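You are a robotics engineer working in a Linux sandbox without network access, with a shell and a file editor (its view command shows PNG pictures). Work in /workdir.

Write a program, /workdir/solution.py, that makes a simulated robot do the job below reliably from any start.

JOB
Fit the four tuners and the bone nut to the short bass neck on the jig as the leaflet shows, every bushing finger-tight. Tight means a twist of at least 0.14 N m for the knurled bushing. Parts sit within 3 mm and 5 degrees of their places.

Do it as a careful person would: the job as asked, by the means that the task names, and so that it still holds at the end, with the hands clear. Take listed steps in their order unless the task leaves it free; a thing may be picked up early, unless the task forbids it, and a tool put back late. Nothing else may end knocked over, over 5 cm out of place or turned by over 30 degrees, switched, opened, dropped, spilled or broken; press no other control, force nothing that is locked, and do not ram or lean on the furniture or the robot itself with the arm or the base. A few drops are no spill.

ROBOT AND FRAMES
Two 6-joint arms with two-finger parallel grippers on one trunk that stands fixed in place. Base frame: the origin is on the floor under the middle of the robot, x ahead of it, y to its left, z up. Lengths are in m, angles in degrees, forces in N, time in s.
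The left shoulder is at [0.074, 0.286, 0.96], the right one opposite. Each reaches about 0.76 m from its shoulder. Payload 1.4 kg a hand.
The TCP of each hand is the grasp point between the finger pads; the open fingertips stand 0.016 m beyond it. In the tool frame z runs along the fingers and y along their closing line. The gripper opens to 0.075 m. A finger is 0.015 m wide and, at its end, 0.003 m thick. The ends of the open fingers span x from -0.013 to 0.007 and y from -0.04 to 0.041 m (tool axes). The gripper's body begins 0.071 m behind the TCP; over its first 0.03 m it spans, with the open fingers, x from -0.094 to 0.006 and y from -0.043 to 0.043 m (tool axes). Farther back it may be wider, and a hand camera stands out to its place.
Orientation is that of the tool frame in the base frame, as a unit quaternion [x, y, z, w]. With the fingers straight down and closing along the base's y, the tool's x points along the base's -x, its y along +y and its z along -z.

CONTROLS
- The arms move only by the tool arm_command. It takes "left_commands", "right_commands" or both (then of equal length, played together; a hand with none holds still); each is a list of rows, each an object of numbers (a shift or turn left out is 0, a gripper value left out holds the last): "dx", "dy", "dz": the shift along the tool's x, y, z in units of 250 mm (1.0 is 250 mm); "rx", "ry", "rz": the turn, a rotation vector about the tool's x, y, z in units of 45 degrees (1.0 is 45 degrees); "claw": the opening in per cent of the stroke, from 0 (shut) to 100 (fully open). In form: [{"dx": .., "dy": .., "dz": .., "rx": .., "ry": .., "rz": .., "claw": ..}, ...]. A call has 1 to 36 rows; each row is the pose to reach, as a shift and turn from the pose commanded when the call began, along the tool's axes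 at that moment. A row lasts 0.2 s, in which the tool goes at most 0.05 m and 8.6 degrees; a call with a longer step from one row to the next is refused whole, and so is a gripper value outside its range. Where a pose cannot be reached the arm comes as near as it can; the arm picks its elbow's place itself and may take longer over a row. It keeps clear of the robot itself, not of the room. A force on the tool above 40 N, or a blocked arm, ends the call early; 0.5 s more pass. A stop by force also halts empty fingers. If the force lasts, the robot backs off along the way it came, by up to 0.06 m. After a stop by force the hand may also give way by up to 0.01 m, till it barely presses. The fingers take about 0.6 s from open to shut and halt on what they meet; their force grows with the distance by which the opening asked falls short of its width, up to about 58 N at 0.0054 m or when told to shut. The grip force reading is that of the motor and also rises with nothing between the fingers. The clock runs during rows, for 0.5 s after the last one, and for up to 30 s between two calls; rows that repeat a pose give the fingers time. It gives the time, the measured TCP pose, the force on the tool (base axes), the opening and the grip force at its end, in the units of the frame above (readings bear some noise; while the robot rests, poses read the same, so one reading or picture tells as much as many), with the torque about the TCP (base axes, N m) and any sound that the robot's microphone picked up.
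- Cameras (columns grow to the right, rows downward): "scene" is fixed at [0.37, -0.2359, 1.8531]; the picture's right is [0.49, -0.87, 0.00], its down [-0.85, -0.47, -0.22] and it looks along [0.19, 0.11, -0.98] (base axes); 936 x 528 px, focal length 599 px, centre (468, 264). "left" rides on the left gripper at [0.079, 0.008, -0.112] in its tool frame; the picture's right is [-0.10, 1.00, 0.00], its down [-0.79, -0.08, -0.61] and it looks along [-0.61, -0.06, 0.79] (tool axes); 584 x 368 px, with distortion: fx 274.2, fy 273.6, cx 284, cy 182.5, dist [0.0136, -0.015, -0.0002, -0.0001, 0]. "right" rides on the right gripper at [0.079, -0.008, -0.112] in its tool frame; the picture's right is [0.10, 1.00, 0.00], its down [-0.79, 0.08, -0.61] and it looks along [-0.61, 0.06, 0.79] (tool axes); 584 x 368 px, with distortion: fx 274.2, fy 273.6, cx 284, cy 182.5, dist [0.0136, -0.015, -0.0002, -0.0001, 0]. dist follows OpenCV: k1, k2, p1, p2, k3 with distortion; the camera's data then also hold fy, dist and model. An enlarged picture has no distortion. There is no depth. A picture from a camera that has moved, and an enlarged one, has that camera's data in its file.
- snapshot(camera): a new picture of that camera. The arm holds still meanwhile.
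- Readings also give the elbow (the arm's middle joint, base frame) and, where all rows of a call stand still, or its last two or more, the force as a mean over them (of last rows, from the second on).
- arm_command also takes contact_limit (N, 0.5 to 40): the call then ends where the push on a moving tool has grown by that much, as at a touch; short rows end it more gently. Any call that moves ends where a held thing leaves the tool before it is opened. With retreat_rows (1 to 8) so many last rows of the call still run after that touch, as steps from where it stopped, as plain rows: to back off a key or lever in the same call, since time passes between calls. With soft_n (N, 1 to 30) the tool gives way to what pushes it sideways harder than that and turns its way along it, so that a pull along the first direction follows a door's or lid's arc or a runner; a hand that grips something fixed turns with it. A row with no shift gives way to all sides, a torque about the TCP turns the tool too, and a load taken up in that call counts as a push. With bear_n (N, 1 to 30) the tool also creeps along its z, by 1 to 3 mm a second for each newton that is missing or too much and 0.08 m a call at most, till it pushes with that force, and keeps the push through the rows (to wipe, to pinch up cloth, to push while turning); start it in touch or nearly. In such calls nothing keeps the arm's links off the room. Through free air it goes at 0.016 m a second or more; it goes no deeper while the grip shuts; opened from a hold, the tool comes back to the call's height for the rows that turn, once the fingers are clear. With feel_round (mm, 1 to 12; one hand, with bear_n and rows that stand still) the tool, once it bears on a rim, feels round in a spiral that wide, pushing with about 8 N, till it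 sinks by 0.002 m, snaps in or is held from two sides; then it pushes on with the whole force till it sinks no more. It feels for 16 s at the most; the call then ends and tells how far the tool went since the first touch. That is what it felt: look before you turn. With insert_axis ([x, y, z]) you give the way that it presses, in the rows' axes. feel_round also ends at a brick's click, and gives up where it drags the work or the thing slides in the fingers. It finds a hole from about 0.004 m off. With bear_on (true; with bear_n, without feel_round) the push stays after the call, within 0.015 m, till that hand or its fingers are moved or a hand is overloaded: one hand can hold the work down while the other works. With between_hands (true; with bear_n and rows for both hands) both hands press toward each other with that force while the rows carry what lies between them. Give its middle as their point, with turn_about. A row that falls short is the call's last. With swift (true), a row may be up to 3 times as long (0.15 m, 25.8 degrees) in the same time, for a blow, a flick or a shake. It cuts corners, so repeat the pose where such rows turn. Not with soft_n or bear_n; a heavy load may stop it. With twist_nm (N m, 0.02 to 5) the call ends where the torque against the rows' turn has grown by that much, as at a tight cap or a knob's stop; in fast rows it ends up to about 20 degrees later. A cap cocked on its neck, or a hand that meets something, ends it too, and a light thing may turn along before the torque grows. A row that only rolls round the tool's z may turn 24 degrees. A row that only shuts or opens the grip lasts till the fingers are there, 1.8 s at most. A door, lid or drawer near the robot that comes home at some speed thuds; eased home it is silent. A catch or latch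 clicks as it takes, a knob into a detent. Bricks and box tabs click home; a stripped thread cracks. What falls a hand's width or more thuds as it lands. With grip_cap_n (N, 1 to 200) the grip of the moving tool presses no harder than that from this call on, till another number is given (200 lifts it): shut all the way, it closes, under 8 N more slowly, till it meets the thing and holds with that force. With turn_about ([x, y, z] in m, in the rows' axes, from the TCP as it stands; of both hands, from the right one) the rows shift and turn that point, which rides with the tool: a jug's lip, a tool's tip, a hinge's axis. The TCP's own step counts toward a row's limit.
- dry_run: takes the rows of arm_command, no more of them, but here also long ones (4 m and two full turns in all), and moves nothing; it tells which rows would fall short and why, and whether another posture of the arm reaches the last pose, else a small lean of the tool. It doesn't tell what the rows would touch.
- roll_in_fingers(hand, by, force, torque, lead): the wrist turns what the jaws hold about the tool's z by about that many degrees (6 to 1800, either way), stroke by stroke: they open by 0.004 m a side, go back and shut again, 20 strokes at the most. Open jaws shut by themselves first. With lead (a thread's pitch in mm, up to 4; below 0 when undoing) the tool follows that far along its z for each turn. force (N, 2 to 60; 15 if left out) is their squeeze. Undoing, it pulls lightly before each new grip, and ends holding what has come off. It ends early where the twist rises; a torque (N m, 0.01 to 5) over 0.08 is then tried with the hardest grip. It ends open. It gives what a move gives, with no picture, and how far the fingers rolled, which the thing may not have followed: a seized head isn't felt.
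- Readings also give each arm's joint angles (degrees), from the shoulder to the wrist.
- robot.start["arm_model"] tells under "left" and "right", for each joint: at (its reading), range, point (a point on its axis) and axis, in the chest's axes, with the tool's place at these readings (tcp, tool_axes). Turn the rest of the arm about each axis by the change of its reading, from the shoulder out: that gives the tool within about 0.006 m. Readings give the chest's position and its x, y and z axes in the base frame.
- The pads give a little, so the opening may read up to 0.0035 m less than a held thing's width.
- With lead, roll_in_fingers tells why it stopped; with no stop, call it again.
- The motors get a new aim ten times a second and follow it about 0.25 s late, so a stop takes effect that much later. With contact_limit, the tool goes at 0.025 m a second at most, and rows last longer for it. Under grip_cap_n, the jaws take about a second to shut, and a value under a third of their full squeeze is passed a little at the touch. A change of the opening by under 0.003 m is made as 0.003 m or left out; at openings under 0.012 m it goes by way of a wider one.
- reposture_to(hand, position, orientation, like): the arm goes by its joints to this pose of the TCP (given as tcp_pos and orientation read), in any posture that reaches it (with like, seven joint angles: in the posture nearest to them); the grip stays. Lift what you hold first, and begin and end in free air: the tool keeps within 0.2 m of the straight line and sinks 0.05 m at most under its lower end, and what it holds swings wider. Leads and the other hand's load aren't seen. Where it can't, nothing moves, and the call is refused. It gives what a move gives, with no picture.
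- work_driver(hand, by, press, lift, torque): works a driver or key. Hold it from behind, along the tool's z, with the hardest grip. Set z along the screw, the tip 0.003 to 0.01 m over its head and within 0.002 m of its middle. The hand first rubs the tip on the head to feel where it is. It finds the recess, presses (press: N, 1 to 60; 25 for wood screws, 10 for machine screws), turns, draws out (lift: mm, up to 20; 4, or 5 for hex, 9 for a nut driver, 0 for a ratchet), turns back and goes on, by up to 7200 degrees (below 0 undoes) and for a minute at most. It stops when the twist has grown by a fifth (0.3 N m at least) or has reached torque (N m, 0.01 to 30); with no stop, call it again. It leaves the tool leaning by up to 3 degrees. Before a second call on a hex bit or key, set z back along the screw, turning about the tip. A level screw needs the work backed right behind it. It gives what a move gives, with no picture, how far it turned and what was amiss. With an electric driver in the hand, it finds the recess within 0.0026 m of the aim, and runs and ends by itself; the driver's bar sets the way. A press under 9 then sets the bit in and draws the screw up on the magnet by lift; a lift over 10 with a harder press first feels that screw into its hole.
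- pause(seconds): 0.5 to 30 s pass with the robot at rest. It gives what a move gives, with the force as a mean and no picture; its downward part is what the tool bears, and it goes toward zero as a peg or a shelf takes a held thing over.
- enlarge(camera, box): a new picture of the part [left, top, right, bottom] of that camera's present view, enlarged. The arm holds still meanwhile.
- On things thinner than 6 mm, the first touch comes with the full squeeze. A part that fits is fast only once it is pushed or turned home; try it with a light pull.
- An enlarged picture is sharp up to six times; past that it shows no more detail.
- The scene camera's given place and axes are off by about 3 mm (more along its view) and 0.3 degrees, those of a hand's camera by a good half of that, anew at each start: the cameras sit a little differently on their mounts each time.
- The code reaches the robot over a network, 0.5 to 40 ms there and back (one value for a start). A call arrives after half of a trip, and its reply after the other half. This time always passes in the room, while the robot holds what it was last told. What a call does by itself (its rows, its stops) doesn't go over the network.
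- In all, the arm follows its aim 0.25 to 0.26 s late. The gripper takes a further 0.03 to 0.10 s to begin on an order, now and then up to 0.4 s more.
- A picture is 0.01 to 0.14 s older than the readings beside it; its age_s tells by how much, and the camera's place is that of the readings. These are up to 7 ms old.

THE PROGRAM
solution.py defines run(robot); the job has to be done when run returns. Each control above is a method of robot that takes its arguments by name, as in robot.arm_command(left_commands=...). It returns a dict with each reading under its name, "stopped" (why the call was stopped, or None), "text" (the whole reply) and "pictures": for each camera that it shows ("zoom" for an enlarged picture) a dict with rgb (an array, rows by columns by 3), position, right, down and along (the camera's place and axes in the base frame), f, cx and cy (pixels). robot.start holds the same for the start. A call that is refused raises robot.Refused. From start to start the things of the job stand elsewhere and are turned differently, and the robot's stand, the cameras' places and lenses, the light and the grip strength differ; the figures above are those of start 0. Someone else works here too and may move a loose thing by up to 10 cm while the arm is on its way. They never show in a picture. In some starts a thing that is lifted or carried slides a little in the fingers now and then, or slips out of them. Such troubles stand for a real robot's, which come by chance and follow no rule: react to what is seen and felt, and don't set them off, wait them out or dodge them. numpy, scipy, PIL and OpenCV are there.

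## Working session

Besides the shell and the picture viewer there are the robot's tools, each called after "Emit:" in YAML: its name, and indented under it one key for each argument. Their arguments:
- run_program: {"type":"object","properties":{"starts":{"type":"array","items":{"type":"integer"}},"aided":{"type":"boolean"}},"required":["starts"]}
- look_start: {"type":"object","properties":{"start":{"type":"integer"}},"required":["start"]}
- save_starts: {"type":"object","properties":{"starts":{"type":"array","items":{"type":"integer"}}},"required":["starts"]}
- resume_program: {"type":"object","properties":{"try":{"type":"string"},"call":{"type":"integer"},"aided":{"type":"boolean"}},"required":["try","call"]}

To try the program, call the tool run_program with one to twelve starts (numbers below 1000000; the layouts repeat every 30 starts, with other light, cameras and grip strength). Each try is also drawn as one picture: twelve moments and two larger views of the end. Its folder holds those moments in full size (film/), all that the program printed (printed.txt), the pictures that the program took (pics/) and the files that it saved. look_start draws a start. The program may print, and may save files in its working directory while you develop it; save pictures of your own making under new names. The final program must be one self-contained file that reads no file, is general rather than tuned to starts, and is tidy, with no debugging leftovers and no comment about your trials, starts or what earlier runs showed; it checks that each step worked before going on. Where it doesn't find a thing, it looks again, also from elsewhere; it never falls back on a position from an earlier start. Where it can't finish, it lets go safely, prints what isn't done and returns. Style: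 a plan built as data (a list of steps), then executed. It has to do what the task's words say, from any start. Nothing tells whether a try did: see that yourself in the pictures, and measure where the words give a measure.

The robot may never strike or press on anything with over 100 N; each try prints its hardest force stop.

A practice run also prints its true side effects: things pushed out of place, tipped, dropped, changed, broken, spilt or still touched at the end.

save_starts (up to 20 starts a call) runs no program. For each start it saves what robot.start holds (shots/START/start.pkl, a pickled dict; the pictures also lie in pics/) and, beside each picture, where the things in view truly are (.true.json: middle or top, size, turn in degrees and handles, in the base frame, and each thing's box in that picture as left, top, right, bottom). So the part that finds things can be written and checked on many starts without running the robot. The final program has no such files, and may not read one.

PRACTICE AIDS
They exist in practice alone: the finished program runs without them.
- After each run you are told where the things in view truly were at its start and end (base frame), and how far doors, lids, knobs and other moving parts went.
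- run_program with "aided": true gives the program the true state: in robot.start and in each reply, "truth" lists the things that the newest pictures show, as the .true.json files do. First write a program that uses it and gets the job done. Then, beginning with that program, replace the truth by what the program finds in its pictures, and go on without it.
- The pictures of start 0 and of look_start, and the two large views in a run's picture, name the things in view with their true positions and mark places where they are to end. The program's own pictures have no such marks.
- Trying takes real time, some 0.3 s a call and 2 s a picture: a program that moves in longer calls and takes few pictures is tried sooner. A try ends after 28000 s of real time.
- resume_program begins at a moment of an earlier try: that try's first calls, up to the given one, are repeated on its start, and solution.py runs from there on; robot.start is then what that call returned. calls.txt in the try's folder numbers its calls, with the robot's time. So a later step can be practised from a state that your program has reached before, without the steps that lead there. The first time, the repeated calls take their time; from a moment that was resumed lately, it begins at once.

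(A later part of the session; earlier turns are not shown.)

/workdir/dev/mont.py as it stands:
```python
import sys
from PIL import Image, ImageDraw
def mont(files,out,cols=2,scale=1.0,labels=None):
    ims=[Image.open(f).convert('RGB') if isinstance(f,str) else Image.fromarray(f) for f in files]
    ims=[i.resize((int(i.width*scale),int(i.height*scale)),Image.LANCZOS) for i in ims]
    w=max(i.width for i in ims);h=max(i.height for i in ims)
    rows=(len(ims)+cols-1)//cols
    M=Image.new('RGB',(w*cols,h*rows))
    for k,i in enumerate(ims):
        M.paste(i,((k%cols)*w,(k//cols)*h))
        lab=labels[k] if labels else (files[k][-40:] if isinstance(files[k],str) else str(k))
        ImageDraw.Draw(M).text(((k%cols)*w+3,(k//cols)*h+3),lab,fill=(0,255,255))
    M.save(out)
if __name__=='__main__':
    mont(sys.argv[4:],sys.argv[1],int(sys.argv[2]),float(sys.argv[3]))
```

```bash
cd /workdir; cat src/10_shapes.py src/20_vision.py
```

```text
# ---------------------------------------------------------------- shapes (in mm)

WALL, WOOD, CHERRY, CORK = (150, 135, 105), (175, 143, 97), (170, 110, 60), (160, 110, 62)
MAPLE, ROSEWOOD, WALNUT = (212, 160, 66), (62, 50, 50), (95, 62, 48)
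BLACK, GRAPHITE, SLATE, SHADOW = (28, 28, 28), (35, 35, 35), (55, 58, 60), (55, 35, 18)
BONE, STEEL, BRASS, BRONZE, MIRROR = (240, 235, 212), (185, 178, 162), (235, 190, 50), (150, 95, 20), None


class Solid:
    """A convex piece of a thing: its face planes, its edges, points on its skin and its colour.

    traced tells which edges are looked for in pictures: "all", "upper" or "none".
    """

    def __init__(self, corners, colour, traced="all"):
        corners = np.asarray(corners, float) * MM
        hull = ConvexHull(corners)
        self.planes, face = np.unique(np.round(hull.equations, 7), axis=0, return_inverse=True)
        self.corners, self.colour = corners[hull.vertices], colour
        self.triangles = corners[hull.simplices]
        ends, faces = [], []
        for i, simplex in enumerate(hull.simplices):
            for k, j in enumerate(hull.neighbors[i]):
                underneath = min(self.planes[face[i], 2], self.planes[face[j], 2]) < -0.9
                wanted = traced == "all" or (traced == "upper" and not underneath)
                if i < j and face[i] != face[j] and wanted:
                    a, b = corners[np.delete(simplex, k)]
                    cuts = np.linspace(a, b, int(np.linalg.norm(b - a) / 0.02) + 2)
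                    ends += zip(cuts, cuts[1:])
                    faces += [(face[i], face[j])] * (len(cuts) - 1)
        self.ends, self.faces = np.reshape(ends, (-1, 2, 3)), np.array(faces, int).reshape(-1, 2)
        normals = self.planes[self.faces, :3]
        self.sharp = (normals[:, 0] * normals[:, 1]).sum(1) < 0.5

    @functools.lru_cache(None)
    def skin(self, spacing):
        points = [self.corners]
        for triangle in self.triangles:
            tip = np.linalg.norm(np.roll(triangle, 1, 0) - np.roll(triangle, -1, 0), axis=1).argmin()
            a, b, c = np.roll(triangle, -tip, 0)
            length = max(np.linalg.norm(b - a), np.linalg.norm(c - a))
            for share in np.linspace(0, 1, int(length / spacing) + 2)[1:]:
                count = int(share * np.linalg.norm(c - b) / spacing) + 2
                points.append(np.linspace(a + share * (b - a), a + share * (c - a), count))
        points = np.concatenate(points)
        return points[np.unique(np.round(points / (0.7 * spacing)), axis=0, return_index=True)[1]]


def prism(outline, low, high, colour, traced="all"):
    return Solid([(x, y, z) for x, y in outline for z in (low, high)], colour, traced)


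def box(xs, ys, zs, colour, traced="all"):
    return Solid(list(itertools.product(xs, ys, zs)), colour, traced)


def lathe(profile, colour, x=0.0, y=0.0, sides=24, traced="all"):
    """A round piece with an upright axis, from (diameter, height) pairs."""
    angles = np.arange(sides) * 2 * np.pi / sides
    return Solid([(x + d / 2 * np.cos(a), y + d / 2 * np.sin(a), z)
                  for d, z in profile for a in angles], colour, traced)


def spot(diameter, z, colour, x=0.0, y=0.0, sides=24):
    return lathe([(diameter, z), (diameter, z + 0.06)], colour, x, y, sides)


PITCH = 45.0
BOARD, RIM, CORK_TOP = 18.0, 25.0, 24.0
CASE, THREAD_TOP, POST_TOP = 14.0, 38.0, 52.0
HEAD_BACK, HEAD_FACE, SLOT_FLOOR, FRETBOARD = 8.0, 22.0, 24.0, 29.0
NECK_AXIS, SLOT, NECK_END = -12.0, -180.0, -554.5
RIDGE, SEAT_PITCH, WASHER_THICK, BUSHING_HIGH, NUT_HIGH = 15.0, 48.0, 2.0, 9.0, 10.5


def half_width(y):
    return 19.0 + 9.0 * (y - SLOT) / (NECK_END - SLOT)


def jig_shape():
    """The origin is on the bench under the first pocket; the pockets follow along -y."""
    solids = [box((-52.2, 62.6), (40.0, -569.2), (0, BOARD), CHERRY),
              box((-47.0, 23.0), (-490.0, -549.5), (BOARD, CORK_TOP), CORK)]
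    for x, y in itertools.product((-40.7, 50.6), (28.1, -560.3)):
        solids.append(lathe([(7.4, BOARD), (4.4, BOARD + 1.5)], STEEL, x, y, 12))
    for y in -PITCH * np.arange(4):
        high = (BOARD, RIM)
        solids.append(box((-19.5, -16.0), (y - 17.4, y + 17.4), high, SLATE))
        for side in (-1, 1):
            solids.append(box((-19.5, 19.5), (y + side * 13.5, y + side * 17.4), high, SLATE))
            solids.append(box((16.0, 19.5), (y + side * 5.5, y + side * 17.4), high, SLATE))
    return solids


def neck_shape():
    """The origin is under the first hole, level with the back of the heel."""
    def strip(start, end):
        return [(NECK_AXIS + side * half_width(y), y) for y in (start, end) for side in (-1, 1)]

    head = [(17.8, 23.8), (13.8, 27.8), (-15.9, 27.8), (-46.0, -9.9), (-52.0, -124.8),
            (-31.0, -172.0), (7.0, -172.0), (17.8, -150.0)]
    back = [(NECK_AXIS + half_width(y) * np.cos(a), y, SLOT_FLOOR - 22 * np.sin(a))
            for y in (-172.0, -470.0) for a in np.linspace(0, np.pi, 9)]
    solids = [prism(head, HEAD_BACK, HEAD_FACE, MAPLE, "upper"),
              prism(strip(SLOT - 3, NECK_END), SLOT_FLOOR, FRETBOARD, ROSEWOOD),
              prism(strip(SLOT + 3, SLOT + 8), SLOT_FLOOR, FRETBOARD, ROSEWOOD),
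              Solid(back, MAPLE, "none"),
              prism(strip(-470.0, NECK_END), 0, SLOT_FLOOR, MAPLE, "none")]
    solids += [spot(13.0, HEAD_FACE, SHADOW, 0, -PITCH * i) for i in range(4)]
    frets = SLOT - 583.2 * (1 - 0.5 ** (np.arange(18) / 12))
    solids += [spot(5.5, FRETBOARD, BONE, NECK_AXIS, frets[i - 1:i + 1].mean(), 12)
               for i in (3, 5, 7, 9, 12, 15, 17)]
    return solids


def tuner_shape(dull):
    """The origin is under the post; the key points along x.  The lid shines, but for a dull margin."""
    def rounded(*corners):
        return [(sx * (15.0 - a), sy * (12.9 - b), z) for sx in (-1, 1) for sy in (-1, 1) for a, b, z in corners]

    key = [(x, side * y) for x, y in ((30.6, 5.9), (44.3, 14.7), (55.0, 9.8)) for side in (-1, 1)]
    return [Solid(rounded((2, 2, 0), (0, 2, 2), (2, 0, 2), (0, 2, CASE - 1.3), (2, 0, CASE - 1.3)), MIRROR),
            Solid(rounded((dull, 2, CASE - 1.3), (2, dull, CASE - 1.3), (2, 2, CASE)), (225, 222, 212)),
            prism(key, 8.2, 11.7, STEEL, "upper"), box((15, 31), (-2.2, 2.2), (7.8, 12), STEEL, "none"),
            lathe([(11.8, CASE), (11.8, THREAD_TOP - 1.5), (9, THREAD_TOP)], MIRROR),
            lathe([(9, THREAD_TOP), (9, POST_TOP - 2.5), (6.2, POST_TOP)], MIRROR),
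            spot(6.2, POST_TOP, STEEL, sides=16)]


def rest_shape():
    """The origin is on the bench under the first washer; the others follow along -y."""
    return [box((-21.8, 21.8), (24.5, -224.5), (0, 6), WALNUT),
            box((-3, 3), (21, -165), (6, RIDGE), WALNUT, "none"),
            box((-7, 7), (-186, -210), (6, 11), WALNUT, "none")]


def ring_shape(outer, high, colour):
    return [lathe([(outer - 1.6, 0), (outer, 0.8), (outer, high - 0.6), (outer - 1, high - 0.1)], colour, sides=32)]


def finger_shape(side):
    """In tool axes, with the pad at y = 0; from its end back to the slide."""
    sections = [[(x, side * y, z) for x in (back, 6.0) for y in (0, thick)]
                for back, thick, z in ((-5.9, 2.9, 14.3), (-26.2, 7.5, -12.3), (-50.0, 26.1, -58.2))]
    return [Solid(sections[0] + sections[1], BLACK), Solid(sections[1] + sections[2], BLACK)]


SHAPES = {
    "jig": jig_shape(),
    "neck": neck_shape(),
    "tuner": tuner_shape(0.1),
    "tuner from above": tuner_shape(1.7),
    "rest": rest_shape(),
    "washer": ring_shape(24, WASHER_THICK, GRAPHITE) + [spot(13.3, WASHER_THICK, WALNUT)],
    "bushing": ring_shape(20.3, BUSHING_HIGH, BRONZE) + [spot(19.8, BUSHING_HIGH - 0.1, BRASS),
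                                                         spot(13.6, BUSHING_HIGH, (85, 62, 35))],
    "nut": [box((-19, 19), (-2.4, 2.4), (0, NUT_HIGH), BONE)],
    "bench": [box((-500, 700), (-1500, 1500), (-30, 0), WOOD, "none")],
    "rear": [box((85, 400), (-1200, 600), (0, 250), WALL, "none")],
    "side": [box((-170, 400), (-600, 0), (0, 105), WALL, "none"),
             box((-170, 400), (-600, -90), (0, 200), WALL, "none")],
    "finger+": finger_shape(1),
    "finger-": finger_shape(-1),
    "palm": [box((-94, 6), (-48, 48), (-101, -58), BLACK, "none"),
             box((-76, -12), (-32, 32), (-200, -101), BLACK, "none")],
    "camera": [box((62, 96), (-25, 25), (-132, -100), BLACK, "none"),
               box((-12, 70), (-6, 6), (-135, -112), BLACK, "none")],
}


class Thing:
    """A shape at a pose."""

    def __init__(self, kind, pose):
        self.kind, self.pose, self.solids = kind, pose, SHAPES[kind]

    @property
    def place(self):
        return self.pose[:3, 3]

    def moved(self, move):
        return Thing(self.kind, move @ self.pose)

    def skin(self, spacing=0.004):
        return apply(self.pose, np.concatenate([solid.skin(spacing) for solid in self.solids]))


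GROUND = Thing("bench", standing(0.6, 0))


def hand_parts(pose, width):
    return [Thing("finger+", pose @ shift(y=width / 2)), Thing("finger-", pose @ shift(y=-width / 2)),
            Thing("palm", pose)]


@functools.lru_cache(None)
def hand_skin(width):
    parts = hand_parts(np.eye(4), width) + [Thing("camera", np.eye(4))]
    return np.concatenate([part.skin(0.003 if "finger" in part.kind else 0.008) for part in parts])


class Relief:
    """How high the things stand over each square millimetre of the bench, with a margin round them."""

    CORNER, SIZE = np.array([0.0, -0.9]), np.array([1000, 1800])

    def __init__(self, things, margin):
        heights = np.zeros(self.SIZE, np.float32)
        solids = [apply(thing.pose, solid.corners) for thing in things for solid in thing.solids]
        for corners in sorted(solids, key=lambda corners: corners[:, 2].max()):
            outline = cv2.convexHull(self.cells(corners)[:, ::-1].copy())
            cv2.fillConvexPoly(heights, outline, float(corners[:, 2].max() - BENCH))
        disc = cv2.getStructuringElement(cv2.MORPH_ELLIPSE, (2 * round(margin / MM) + 1,) * 2)
        self.heights = cv2.dilate(heights, disc)

    def cells(self, points):
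        return np.clip(np.round((points[:, :2] - self.CORNER) / MM), 0, self.SIZE - 1).astype(np.int32)

    def headroom(self, points):
        return (points[:, 2] - BENCH - self.heights[tuple(self.cells(points).T)]).min()


# ---------------------------------------------------------------- laying shapes over pictures

class View:
    """A picture with its camera; the pose's axes are the picture's right, down and along."""

    def __init__(self, picture):
        self.rgb = np.ascontiguousarray(picture["rgb"], np.uint8)
        self.size = np.array(self.rgb.shape[1::-1])
        self.focal = np.array([picture["f"], picture.get("fy", picture["f"])], float)
        self.centre = np.array([picture["cx"], picture["cy"]], float)
        self.bend = np.asarray(picture.get("dist", (0, 0)), float)[:2]
        self.pose = np.eye(4)
        axes = np.stack([picture["right"], picture["down"], picture["along"]], 1)
        self.pose[:3, :3] = Rotation.from_matrix(axes).as_matrix()
        self.pose[:3, 3] = picture["position"]
        self.blurred = {}

    def swell(self, flat):
        r2 = np.minimum((flat ** 2).sum(-1, keepdims=True), 2.0)
        return 1 + r2 * (self.bend[0] + r2 * self.bend[1])

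    def depth(self, points):
        return (points - self.pose[:3, 3]) @ self.pose[:3, 2]

    def project(self, points):
        local = (np.asarray(points, float) - self.pose[:3, 3]) @ self.pose[:3, :3]
        flat = local[..., :2] / np.maximum(local[..., 2:], 1e-3)
        return flat * self.swell(flat) * self.focal + self.centre

    def rays(self, pixels):
        flat = (np.asarray(pixels, float) - self.centre) / self.focal
        flat = flat / self.swell(flat / self.swell(flat))
        return flat @ self.pose[:3, :2].T + self.pose[:3, 2]

    def shows(self, pixels, border=0):
        return ((pixels > border) & (pixels < self.size - border)).all(-1)

    def gain(self):
        """The factors that bring the bench top, which most of the work area shows, to its own colour."""
        level = np.stack(np.meshgrid(np.linspace(0.4, 0.8, 40), np.linspace(-0.5, 0.4, 80), BENCH), -1)
        pixels = self.project(level.reshape(-1, 3))
        seen = self.colours(pixels[None], 2.0)[0, self.shows(pixels)]
        return np.float32(WOOD) / np.median(seen, axis=0).clip(20) if len(seen) else 1.0

    def colours(self, pixels, blur):
        if blur not in self.blurred:
            self.blurred[blur] = cv2.GaussianBlur(self.rgb, (0, 0), blur)
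        return cv2.remap(self.blurred[blur], (pixels - 0.5).astype(np.float32), None,
                         cv2.INTER_LINEAR, borderMode=cv2.BORDER_REPLICATE).astype(np.float32)


def cast(view, things, pixels):
    """What each pixel should show: its depth, the solid's number and its colour (nan: a mirror)."""
    rays = view.rays(pixels)
    depth, owner = np.full(len(rays), 9.0), np.full(len(rays), -1)
    colour = np.tile(np.array(WALL, float), (len(rays), 1))
    number = -1
    for thing in things:
        eye, local = apply(inverse(thing.pose), view.pose[:3, 3]), rays @ thing.pose[:3, :3]
        for solid in thing.solids:
            number += 1
            corners = apply(thing.pose, solid.corners)
            ahead = view.depth(corners) > 0.01
            if not ahead.any():
                continue
            near = np.arange(len(rays))
            if ahead.all():
                outline = view.project(corners)
                near = near[((pixels > outline.min(0) - 2) & (pixels < outline.max(0) + 2)).all(1)]
            if not len(near):
                continue
            slope = local[near] @ solid.planes[:, :3].T + 1e-12
            meets = -(solid.planes[:, :3] @ eye + solid.planes[:, 3]) / slope
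            entries = np.where(slope < 0, meets, -9.0)
            face, entry = entries.argmax(1), entries.max(1)
            hit = (entry < np.where(slope > 0, meets, 9.0).min(1)) & (entry > 0) & (entry < depth[near])
            upward = solid.planes[face[hit], :3] @ thing.pose[2, :3]
            near = near[hit]
            depth[near], owner[near] = entry[hit], number
            shade = (0.65 + 0.35 * upward)[:, None]
            colour[near] = shade * solid.colour if solid.colour else np.nan
    return depth, owner, colour


class Edges:
    """Points on the visible edges of some things, with the change of colour expected at each."""

    def __init__(self, view, things, others, spacing=4.0):
        ends, owners, number = [np.zeros((0, 2, 3))], [np.zeros((0, 2), int)], -1
        for k, thing in enumerate(things):
            eye = apply(inverse(thing.pose), view.pose[:3, 3])
            for solid in thing.solids:
                number += 1
                if len(solid.ends):
                    front = (solid.planes[:, :3] @ eye + solid.planes[:, 3] > 0)[solid.faces].sum(1)
                    seen = (front == 1) | ((front == 2) & solid.sharp)
                    ends.append(apply(thing.pose, solid.ends[seen]))
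                    owners.append(np.tile([number, k], (seen.sum(), 1)))
        ends, owners = np.concatenate(ends), np.concatenate(owners)
        pixels = view.project(ends)
        keep = (view.depth(ends) > 0.02).all(1) & view.shows(pixels.mean(1), -0.3 * view.size[0])
        ends, owners, run = ends[keep], owners[keep], pixels[keep, 1] - pixels[keep, 0]
        lengths = np.linalg.norm(run, axis=1) + 1e-9
        marks = np.arange(spacing / 2, lengths.sum(), max(spacing, lengths.sum() / 2500))
        piece = np.searchsorted(lengths.cumsum(), marks)
        share = (lengths.cumsum()[piece] - marks) / lengths[piece]
        points = ends[piece, 1] + share[:, None] * (ends[piece, 0] - ends[piece, 1])
        normals = (run[piece] / lengths[piece, None])[:, ::-1] * [1, -1]
        pixels = view.project(points)
        sides = np.concatenate([pixels + 1.2 * normals, pixels - 1.2 * normals])
        depth, owner, colour = (np.array(np.split(a, 2)) for a in cast(view, things + others, sides))
        own, mirror = owner == owners[piece, 0], np.isnan(colour[..., 0]).any(0)
        hidden = (~own & (depth < view.depth(points) - 0.004 - 3 * view.depth(points) ** 2
                          / view.focal[0] / np.abs(view.pose[2, 3] - points[:, 2]).clip(0.02))).any(0)
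        contrast = np.nan_to_num(colour[0] - colour[1])
        strength = np.linalg.norm(contrast, axis=1)
        keep = (view.shows(pixels, 4) & own.any(0) & ~hidden
                & np.where(mirror, ~np.isnan(colour[..., 0]).all(0), strength > 25))
        self.view, self.points, self.normals = view, points[keep], normals[keep]
        self.contrast = (contrast / (strength[:, None] + 1e-9))[keep]
        self.mirror, self.thing = mirror[keep], owners[piece, 1][keep]

    def response(self, change):
        """How well changes of colour (edges by trials by 3) match what is expected, 0 to 1."""
        signed = np.einsum("ijk,ik->ij", change, self.contrast)
        value = np.where(self.mirror[:, None], 0.7 * np.linalg.norm(change, axis=2), signed)
        return value.clip(0) / (np.abs(value) + 12)

    def scores(self, moves, blur):
        """The mean match of the edges after each of the moves."""
        scores = []
        for some in np.array_split(moves, len(moves) // 400 + 1):
            points = np.einsum("kab,ib->ika", some[:, :3, :3], self.points) + some[:, :3, 3]
            pixels, step = self.view.project(points), blur * self.normals[:, None]
            change = self.view.colours(pixels + step, blur) - self.view.colours(pixels - step, blur)
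            scores.append((self.response(0.5 * change) * self.view.shows(pixels)).mean(0))
        return np.concatenate(scores)

    def offsets(self, move, reach):
        """How far along its normal each edge is found, and how clearly."""
        steps = np.arange(-reach - 2, reach + 2.01, 0.5)
        pixels = self.view.project(apply(move, self.points))[:, None] + steps[:, None] * self.normals[:, None]
        along = 1.5 * self.normals[:, None, ::-1] * [1, -1]
        profile = sum(self.view.colours(pixels + k * along, 0.7) for k in (-1, 0, 1)) / 3
        match, steps = self.response((profile[:, 3:] - profile[:, :-3]) / 1.5), steps[:-3] + 0.75
        left, middle, right = match[:, :-2], match[:, 1:-1], match[:, 2:]
        peaks = np.where((middle >= left) & (middle > right), middle, 0)
        best = (peaks * np.exp(-0.5 * (steps[1:-1] / reach) ** 2)).argmax(1)
        a, b, c = (m[np.arange(len(best)), best] for m in (left, middle, right))
        found = steps[1:-1][best] + 0.25 * ((a - c) / np.minimum(a - 2 * b + c, -1e-6)).clip(-2, 2)
        return found, (2.5 * peaks[np.arange(len(best)), best] - 0.25).clip(0, 1)

    def jacobian(self, move, pivot):
        points = apply(move, self.points)
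        here = self.view.project(points)
        slope = np.stack([((self.view.project(points + 1e-5 * axis) - here) * self.normals).sum(1)
                          for axis in np.eye(3)], 1) / 1e-5
        return np.hstack([slope, np.cross(points - pivot, slope)])


class Fit:
    """The move that lays some things over pictures of them, and how well it does.

    sigma holds the move to what is likely; information is what the pictures tell about it,
    and quality the share of the expected edges that is seen.
    """

    def __init__(self, views, things, others, pivot, sigma, reaches=(6, 3, 1.5), start=None):
        self.move = np.eye(4) if start is None else start
        self.information, self.quality, self.count = np.zeros((6, 6)), 0.0, 0
        self.shares = np.zeros((2, len(things)))
        prior = np.diag(np.asarray(sigma) ** -2.0) if np.ndim(sigma) == 1 else np.linalg.inv(sigma)
        for reach in reaches:
            moved = [thing.moved(self.move) for thing in things]
            sets = [e for e in (Edges(view, moved, others) for view in views) if len(e.points)]
            if not sets:
                return
            base = inverse(self.move)
            for _ in range(3):
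                since, centre = self.move @ base, apply(self.move, pivot)
                found, clear = map(np.concatenate, zip(*(e.offsets(since, reach) for e in sets)))
                jacobian = np.concatenate([e.jacobian(since, centre) for e in sets])
                so_far, step = gap(self.move @ shift(*pivot), shift(*pivot)), np.zeros(6)
                for width in (reach, 0.6 * reach, 0.4 * reach + 0.2):
                    weight = clear / (1 + ((found - jacobian @ step) / width) ** 2) ** 2
                    self.information = jacobian.T @ (jacobian * weight[:, None]) / (2 + reach) ** 2
                    pull = jacobian.T @ (weight * found) / (2 + reach) ** 2
                    step = np.linalg.solve(self.information + prior, pull - prior @ so_far)
                self.move = motion(step, centre) @ self.move
        seen = clear * np.exp(-0.5 * ((found - jacobian @ step) / 1.2) ** 2)
        owner = np.concatenate([e.thing for e in sets])
        self.shares = np.array([np.bincount(owner, w, len(things)) for w in (seen, None)])
        self.quality, self.count = seen.mean(), len(seen)


def best_fit(views, things, others, pivot, sigma, moves, blur=2.0, tries=3):
    """Tries the moves on the first view and refines the best few that differ."""
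    edges = Edges(views[0], things, others)
    if len(edges.points) < 10:
        return Fit(views, things, others, pivot, sigma)
    edges = Edges(views[0], things, others, 4.0 * max(1, len(edges.points) / 250))
    scores, fits = edges.scores(moves, blur), []
    probes = edges.points[::len(edges.points) // 6 + 1]
    places = views[0].project(np.einsum("kab,ib->kia", moves[:, :3, :3], probes) + moves[:, None, :3, 3])
    for _ in range(tries):
        best = scores.argmax()
        if fits and scores[best] < 0.75 * top:
            break
        top = top if fits else scores[best]
        fits.append(Fit(views, things, others, pivot, sigma, (3 * blur, 2 * blur, 3, 1.5), moves[best]))
        scores[np.linalg.norm(places - places[best], axis=2).mean(1) < 3 * blur] = -1
    most = max(fit.count for fit in fits) + 1
    return max(fits, key=lambda fit: fit.quality * min(1, fit.count / most / 0.7))


def grid(pivot, axes, spans, steps):
    """Moves along and about the given axes: spans and steps hold three shifts and three turns."""
    ranges = [np.arange(-round(span / step), round(span / step) + 1) * step if span else [0.0]
              for span, step in zip(spans, steps)]
    twists = np.stack(np.meshgrid(*ranges), -1).reshape(-1, 2, 3) @ axes.T
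    return motion(twists.reshape(-1, 6), pivot)


def scatter(pivot, sigma, count=600):
    """Moves of a likely size, the first of them none at all."""
    return motion(np.random.default_rng(0).normal(size=(count, 6)) * sigma * np.linspace(0, 2, count)[:, None] ** 0.5, pivot)


def slopes(picture, hue, low, high):
    """Which way a map grows in that hue between two levels, with strong edges counting alike."""
    grey = np.clip((picture @ np.float32(hue) - low) / (high - low), 0.1, 0.9).astype(np.float32)
    slope = np.stack(np.gradient(cv2.GaussianBlur(grey, (0, 0), 1.2)), -1)
    return slope / (np.linalg.norm(slope, axis=2, keepdims=True) + 0.15)


def likely_poses(view, model, top, hue, yaws, region, step=0.0015):
    """Where and how turned a thing, lying as the model does, best matches the picture."""
    corners = apply(model.pose, np.concatenate([solid.corners for solid in model.solids]))
    radius = int(min(np.linalg.norm(corners[:, :2], axis=1).max(), 0.2) / step) + 4
    size = (np.subtract(region[1], region[0]) / step).astype(int) + 1
    x, y = np.meshgrid(*(region[0][i] + step * np.arange(-radius, size[i] + radius) for i in (0, 1)),
                       indexing="ij")
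    level = np.stack([x, y, np.full_like(x, BENCH + top * MM)], -1)
    shown = view.shows(view.project(level), 2) & (view.depth(level) > 0.02)
    eye = View({"rgb": np.zeros((2 * radius + 1,) * 2 + (3,)), "f": 5 / step, "cx": radius, "cy": radius,
                "position": (0, 0, level[0, 0, 2] + 5), "right": (0, 1, 0), "down": (1, 0, 0),
                "along": (0, 0, -1)})
    drawn = cast(eye, [model, Thing("bench", standing(0, 0))], np.indices(eye.size).T.reshape(-1, 2))[2]
    drawn = np.where(np.isnan(drawn), STEEL, drawn).reshape(eye.rgb.shape).astype(np.float32)
    low, high = np.dot(WOOD, hue), (drawn @ hue).max()
    field = slopes(view.colours(view.project(level), 0.7) * view.gain(), hue, low, high) * shown[..., None]
    best, best_yaw = np.full(size, -1.0), np.zeros(size)
    for yaw in yaws:
        spin = cv2.getRotationMatrix2D((radius, radius), float(yaw), 1)
        pattern = slopes(cv2.warpAffine(drawn, spin, drawn.shape[:2], borderValue=WOOD), hue, low, high)
        score = cv2.matchTemplate(field, pattern, cv2.TM_CCORR) / (pattern ** 2).sum()
        best_yaw[score > best], best = yaw, np.maximum(score, best)
    peaks = np.argwhere((best >= cv2.dilate(best, np.ones((9, 9)))) & (best > 0.25))
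    return [(shift(*(region[0] + step * peak)) @ turn("z", best_yaw[tuple(peak)]) @ model.pose,
             best[tuple(peak)]) for peak in peaks[np.argsort(-best[tuple(peaks.T)])]]
```

```bash
cd /workdir; cat dev/t60.py; cat dev/lib.py; cat dev/build.py; ls runs
```

```text
from lib import *
from scipy.optimize import least_squares
from multiprocessing import Pool
np.set_printoptions(precision=1,linewidth=220,formatter={'float':lambda x:'%5.1f'%x})
D=pickle.load(open('looks26.pkl','rb'))+[d for d in pickle.load(open('looks24.pkl','rb')) if d['run']!='024_start0' or d['side']==1]
def six(g): return np.r_[g[:3] / MM, g[3:] / DEG]
def steady(d):
    s=d['last']
    return s is None or abs(s['q0'][2]-s['q1'][2])<1.5 or min(s['q0'][2],s['q1'][2])>62
def ext(side,q,c):
    return np.linalg.solve(jacobian(side,q,chain(side,q)[0][:3,3]),np.r_[c,0,0,0])
def model(d,p):
    q,side=d['q'],d['side']
    u=q+ext(side,q,p[6:9]*MM)
    b=u+p[:6]+d['play']; b[1:4]+=p[15:18]*sum(gravity(side,q,d['load']))[1:4]
    return motion(np.r_[p[9:12]*MM,p[12:15]*DEG],np.array([.55,0,BENCH]))@chain(side,b)[0]
P0=np.r_[np.zeros(15),.07,0,.2];SP=np.r_[[5]*6,[40]*3,9,9,2,.3,.3,.3,.04,.1,.2]
def world(r):
    s=r.split('start')[1];L=log(r);st=[e for e in L if e['state']['loose']][0]['state']
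    T=from_truth(truth(s));A=[];B=[]
    for k,p in st['loose']:
        c=[t for t in T if t.kind==k]
        t=min(c,key=lambda t:np.linalg.norm(t.place-p[:3,3]))
        if k!='rest' and np.linalg.norm(t.place-p[:3,3])<.025: A.append(t.place[:2]);B.append(p[:2,3])
    A,B=np.array(A),np.array(B);X=A-[.55,0]
    M=np.concatenate([np.c_[np.ones(len(A)),np.zeros(len(A)),-X[:,1],X[:,0]],np.c_[np.zeros(len(A)),np.ones(len(A)),X[:,0],X[:,1]]])
    w=np.linalg.lstsq(M,np.r_[(B-A)[:,0],(B-A)[:,1]],rcond=None)[0]
    return w/[MM,MM,DEG,.01]
def job(key):
    r,side=key;E=[];seen=[]
    for d in D:
        if d['run']==r and d['side']==side and d['quality']>0.6 and d['count']>350 and steady(d) and d['held']!='neck':
            if any(np.abs(d['q']-q).max()<2.5 for q in seen): continue
            seen.append(d['q']);E.append(d)
    if len(E)<6: return
    w=world(r);p0=P0.copy();p0[9:11]=w[:2];p0[14]=w[2];sp=SP.copy();sp[9:11]=2;sp[14]=.1
    def res(p): return np.r_[np.concatenate([six(gap(d['tool'],model(d,p)))/[1,1,1,.3,.3,.3] for d in E]),(p-p0)/sp]
    f=least_squares(res,p0,loss='soft_l1',x_scale=sp,max_nfev=25);p=f.x;R=res(p)[:-18].reshape(-1,6)*[1,1,1,.3,.3,.3]
    q0=np.delete(pickle.load(open(f"../shots/{r.split('start')[1]}/start.pkl",'rb'))[('left','right')[side>0]+'_joint angles'],2)
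    b=p[:6].copy();b[1:4]+=p[15:18]*sum(gravity(side,q0))[1:4]
    e0=(jacobian(side,q0,chain(side,q0)[0][:3,3])[:3]@b)/MM
    return key,len(E),p,w,np.sqrt((R**2).mean(0)),q0,e0
if __name__=='__main__':
    with Pool(2) as pool: out=[o for o in pool.map(job,sorted({(d['run'],d['side']) for d in D})) if o]
    pickle.dump(out,open('fit60.pkl','wb'))
    for key,n,p,w,rms,q0,e0 in out:
        print(key[0][4:].ljust(8),'%2d'%key[1],'%2d'%n,'d0',p[:6],'c',p[6:9],'c+e0',p[6:9]+e0,'sw%4.0f'%q0[0],'world',p[9:15],'sag',p[15:]*10,'rms',rms)
    print([(k[0][4:],np.round(w,1).tolist()) for k,n,p,w,*_ in out])
import glob,pickle,json,time,sys
for _f in sorted(glob.glob('/workdir/src/*.py')): exec(compile(open(_f).read(),_f,'exec'))
from PIL import Image
from mont import mont
np.set_printoptions(linewidth=200,suppress=True,precision=2)
def truth(s): return json.load(open(f'/workdir/shots/{s}/pics/000_scene.true.json'))['things']
def overlay(view,things,others=(),k=1,crop=None,flip=False,spacing=4):
    im=view.rgb.clip(0,255).astype(np.uint8)
    im=cv2.resize(im,None,fx=k,fy=k,interpolation=cv2.INTER_CUBIC)
    e=Edges(view,list(things),list(others),spacing)
    if len(e.points):
        f,c=e.offsets(np.eye(4),2)
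        for p,ff,cc in zip(view.project(e.points),f,c):
            col=(0,255,0) if cc>0.3 and abs(ff)<1 else (255,0,0) if cc>0.3 else (0,80,255)
            x,y=int(p[0]*k),int(p[1]*k); im[max(y-(k>1),0):y+1,max(x-(k>1),0):x+1]=col
    if crop is not None: im=im[crop[1]*k:crop[3]*k,crop[0]*k:crop[2]*k]
    return np.ascontiguousarray(im[::-1,::-1] if flip else im)
def flat(view,z,x0,x1,y0,y1,res):
    X,Y=np.meshgrid(np.arange(x1,x0,-res),np.arange(y1,y0,-res),indexing='ij')
    return view.colours(view.project(np.stack([X,Y,np.full_like(X,z)],-1)),0.3).astype(np.uint8)
def from_truth(T):
    out=[]
    for t in T:
        c=t['centre'];n=t['name'];y=t['yaw']
        if n=='short bass neck': out.append(Thing('neck',standing(c[0],c[1],y+90)@shift(0.0175,0.2645)))
        if n=='bass tuner': out.append(Thing('tuner',standing(c[0],c[1],y+90)@shift(-0.0205)))
        if n=='washer': out.append(Thing('washer',standing(c[0],c[1],0,0.015)))
        if n=='knurled bushing': out.append(Thing('bushing',standing(c[0],c[1])))
        if n=='bone nut': out.append(Thing('nut',standing(c[0],c[1],y+90)))
    w=[t for t in out if t.kind=='washer']
    out.append(Thing('rest',standing(*w[0].place[:2],np.degrees(np.arctan2(*(w[0].place-w[-1].place)[[1,0]]))-90)))
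    return out
BENCHT=Thing('bench',standing(0.6,0))
def unpack(d):
    v=View.__new__(View);v.rgb=cv2.imdecode(d['jpg'],1);v.size=np.array(v.rgb.shape[1::-1]);v.focal,v.centre,v.bend,v.pose,v.blurred=d['focal'],d['centre'],d['bend'],d['pose'].copy(),{}
    return v
def cell_of(st):
    c=Cell.__new__(Cell);c.loose=[Thing(*t) for t in st['loose']];c.walls=[Thing(*t) for t in st['walls']];c.fitted={k:Thing(k[0],p) for k,p in st['fitted'].items()};c.arms=[]
    for d in st['arms']:
        a=Arm.__new__(Arm);a.__dict__.update(d);c.arms.append(a)
        if a.held: a.held=Thing(a.held,a.pose()@a.grip)
    return c
def log(run): return pickle.load(open(glob.glob(f'/workdir/runs/{run}*/log.pkl')[0],'rb'))
def shown(e,k=1,crop=None,bare=False):
    c=cell_of(e.get('after',e['state']));v=unpack(e['view']);T=c.things+[a.held for a in c.arms if a.held]
    for a in c.arms:
        if a.name==e['arm']: v.pose=a.pose()@a.mount
        if a.mount is not None: T+=hand_parts(a.pose(),a.width)
    return overlay(v,[] if bare else T,[GROUND],k,crop,bool(e['arm']))
import glob,sys
s=''.join(open(f).read().rstrip('\n')+'\n\n\n' for f in sorted(glob.glob('/workdir/src/*.py')))
for extra in sys.argv[1:]: s+=open(extra).read()+'\n\n'
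open('/workdir/solution.py','w').write(s.rstrip('\n')+'\n')
compile(s,'solution.py','exec');print('built',s.count('\n'),'lines')
001_start0
003_start0
004_start9
005_start14
006_start14
007_start14
007_start3
007_start9
008_start14
008_start3
008_start9
009_start0
009_start1
009_start10
009_start11
009_start14
009_start2
009_start3
009_start4
009_start5
009_start6
009_start7
009_start8
010_start0
010_start1
011_start1
012_start0
012_start1
013_start1
014_start1
015_start0
016_start1
017_start1
018_start1
019_start1
020_start1
021_start1
022_start1
023_start1
024_start0
024_start2
024_start3
024_start9
025_start3
026_start0
026_start10
026_start11
026_start4
026_start5
026_start6
026_start7
026_start8
027_start4
028_start4
029_start11
029_start4
030_start4
030_start5
```

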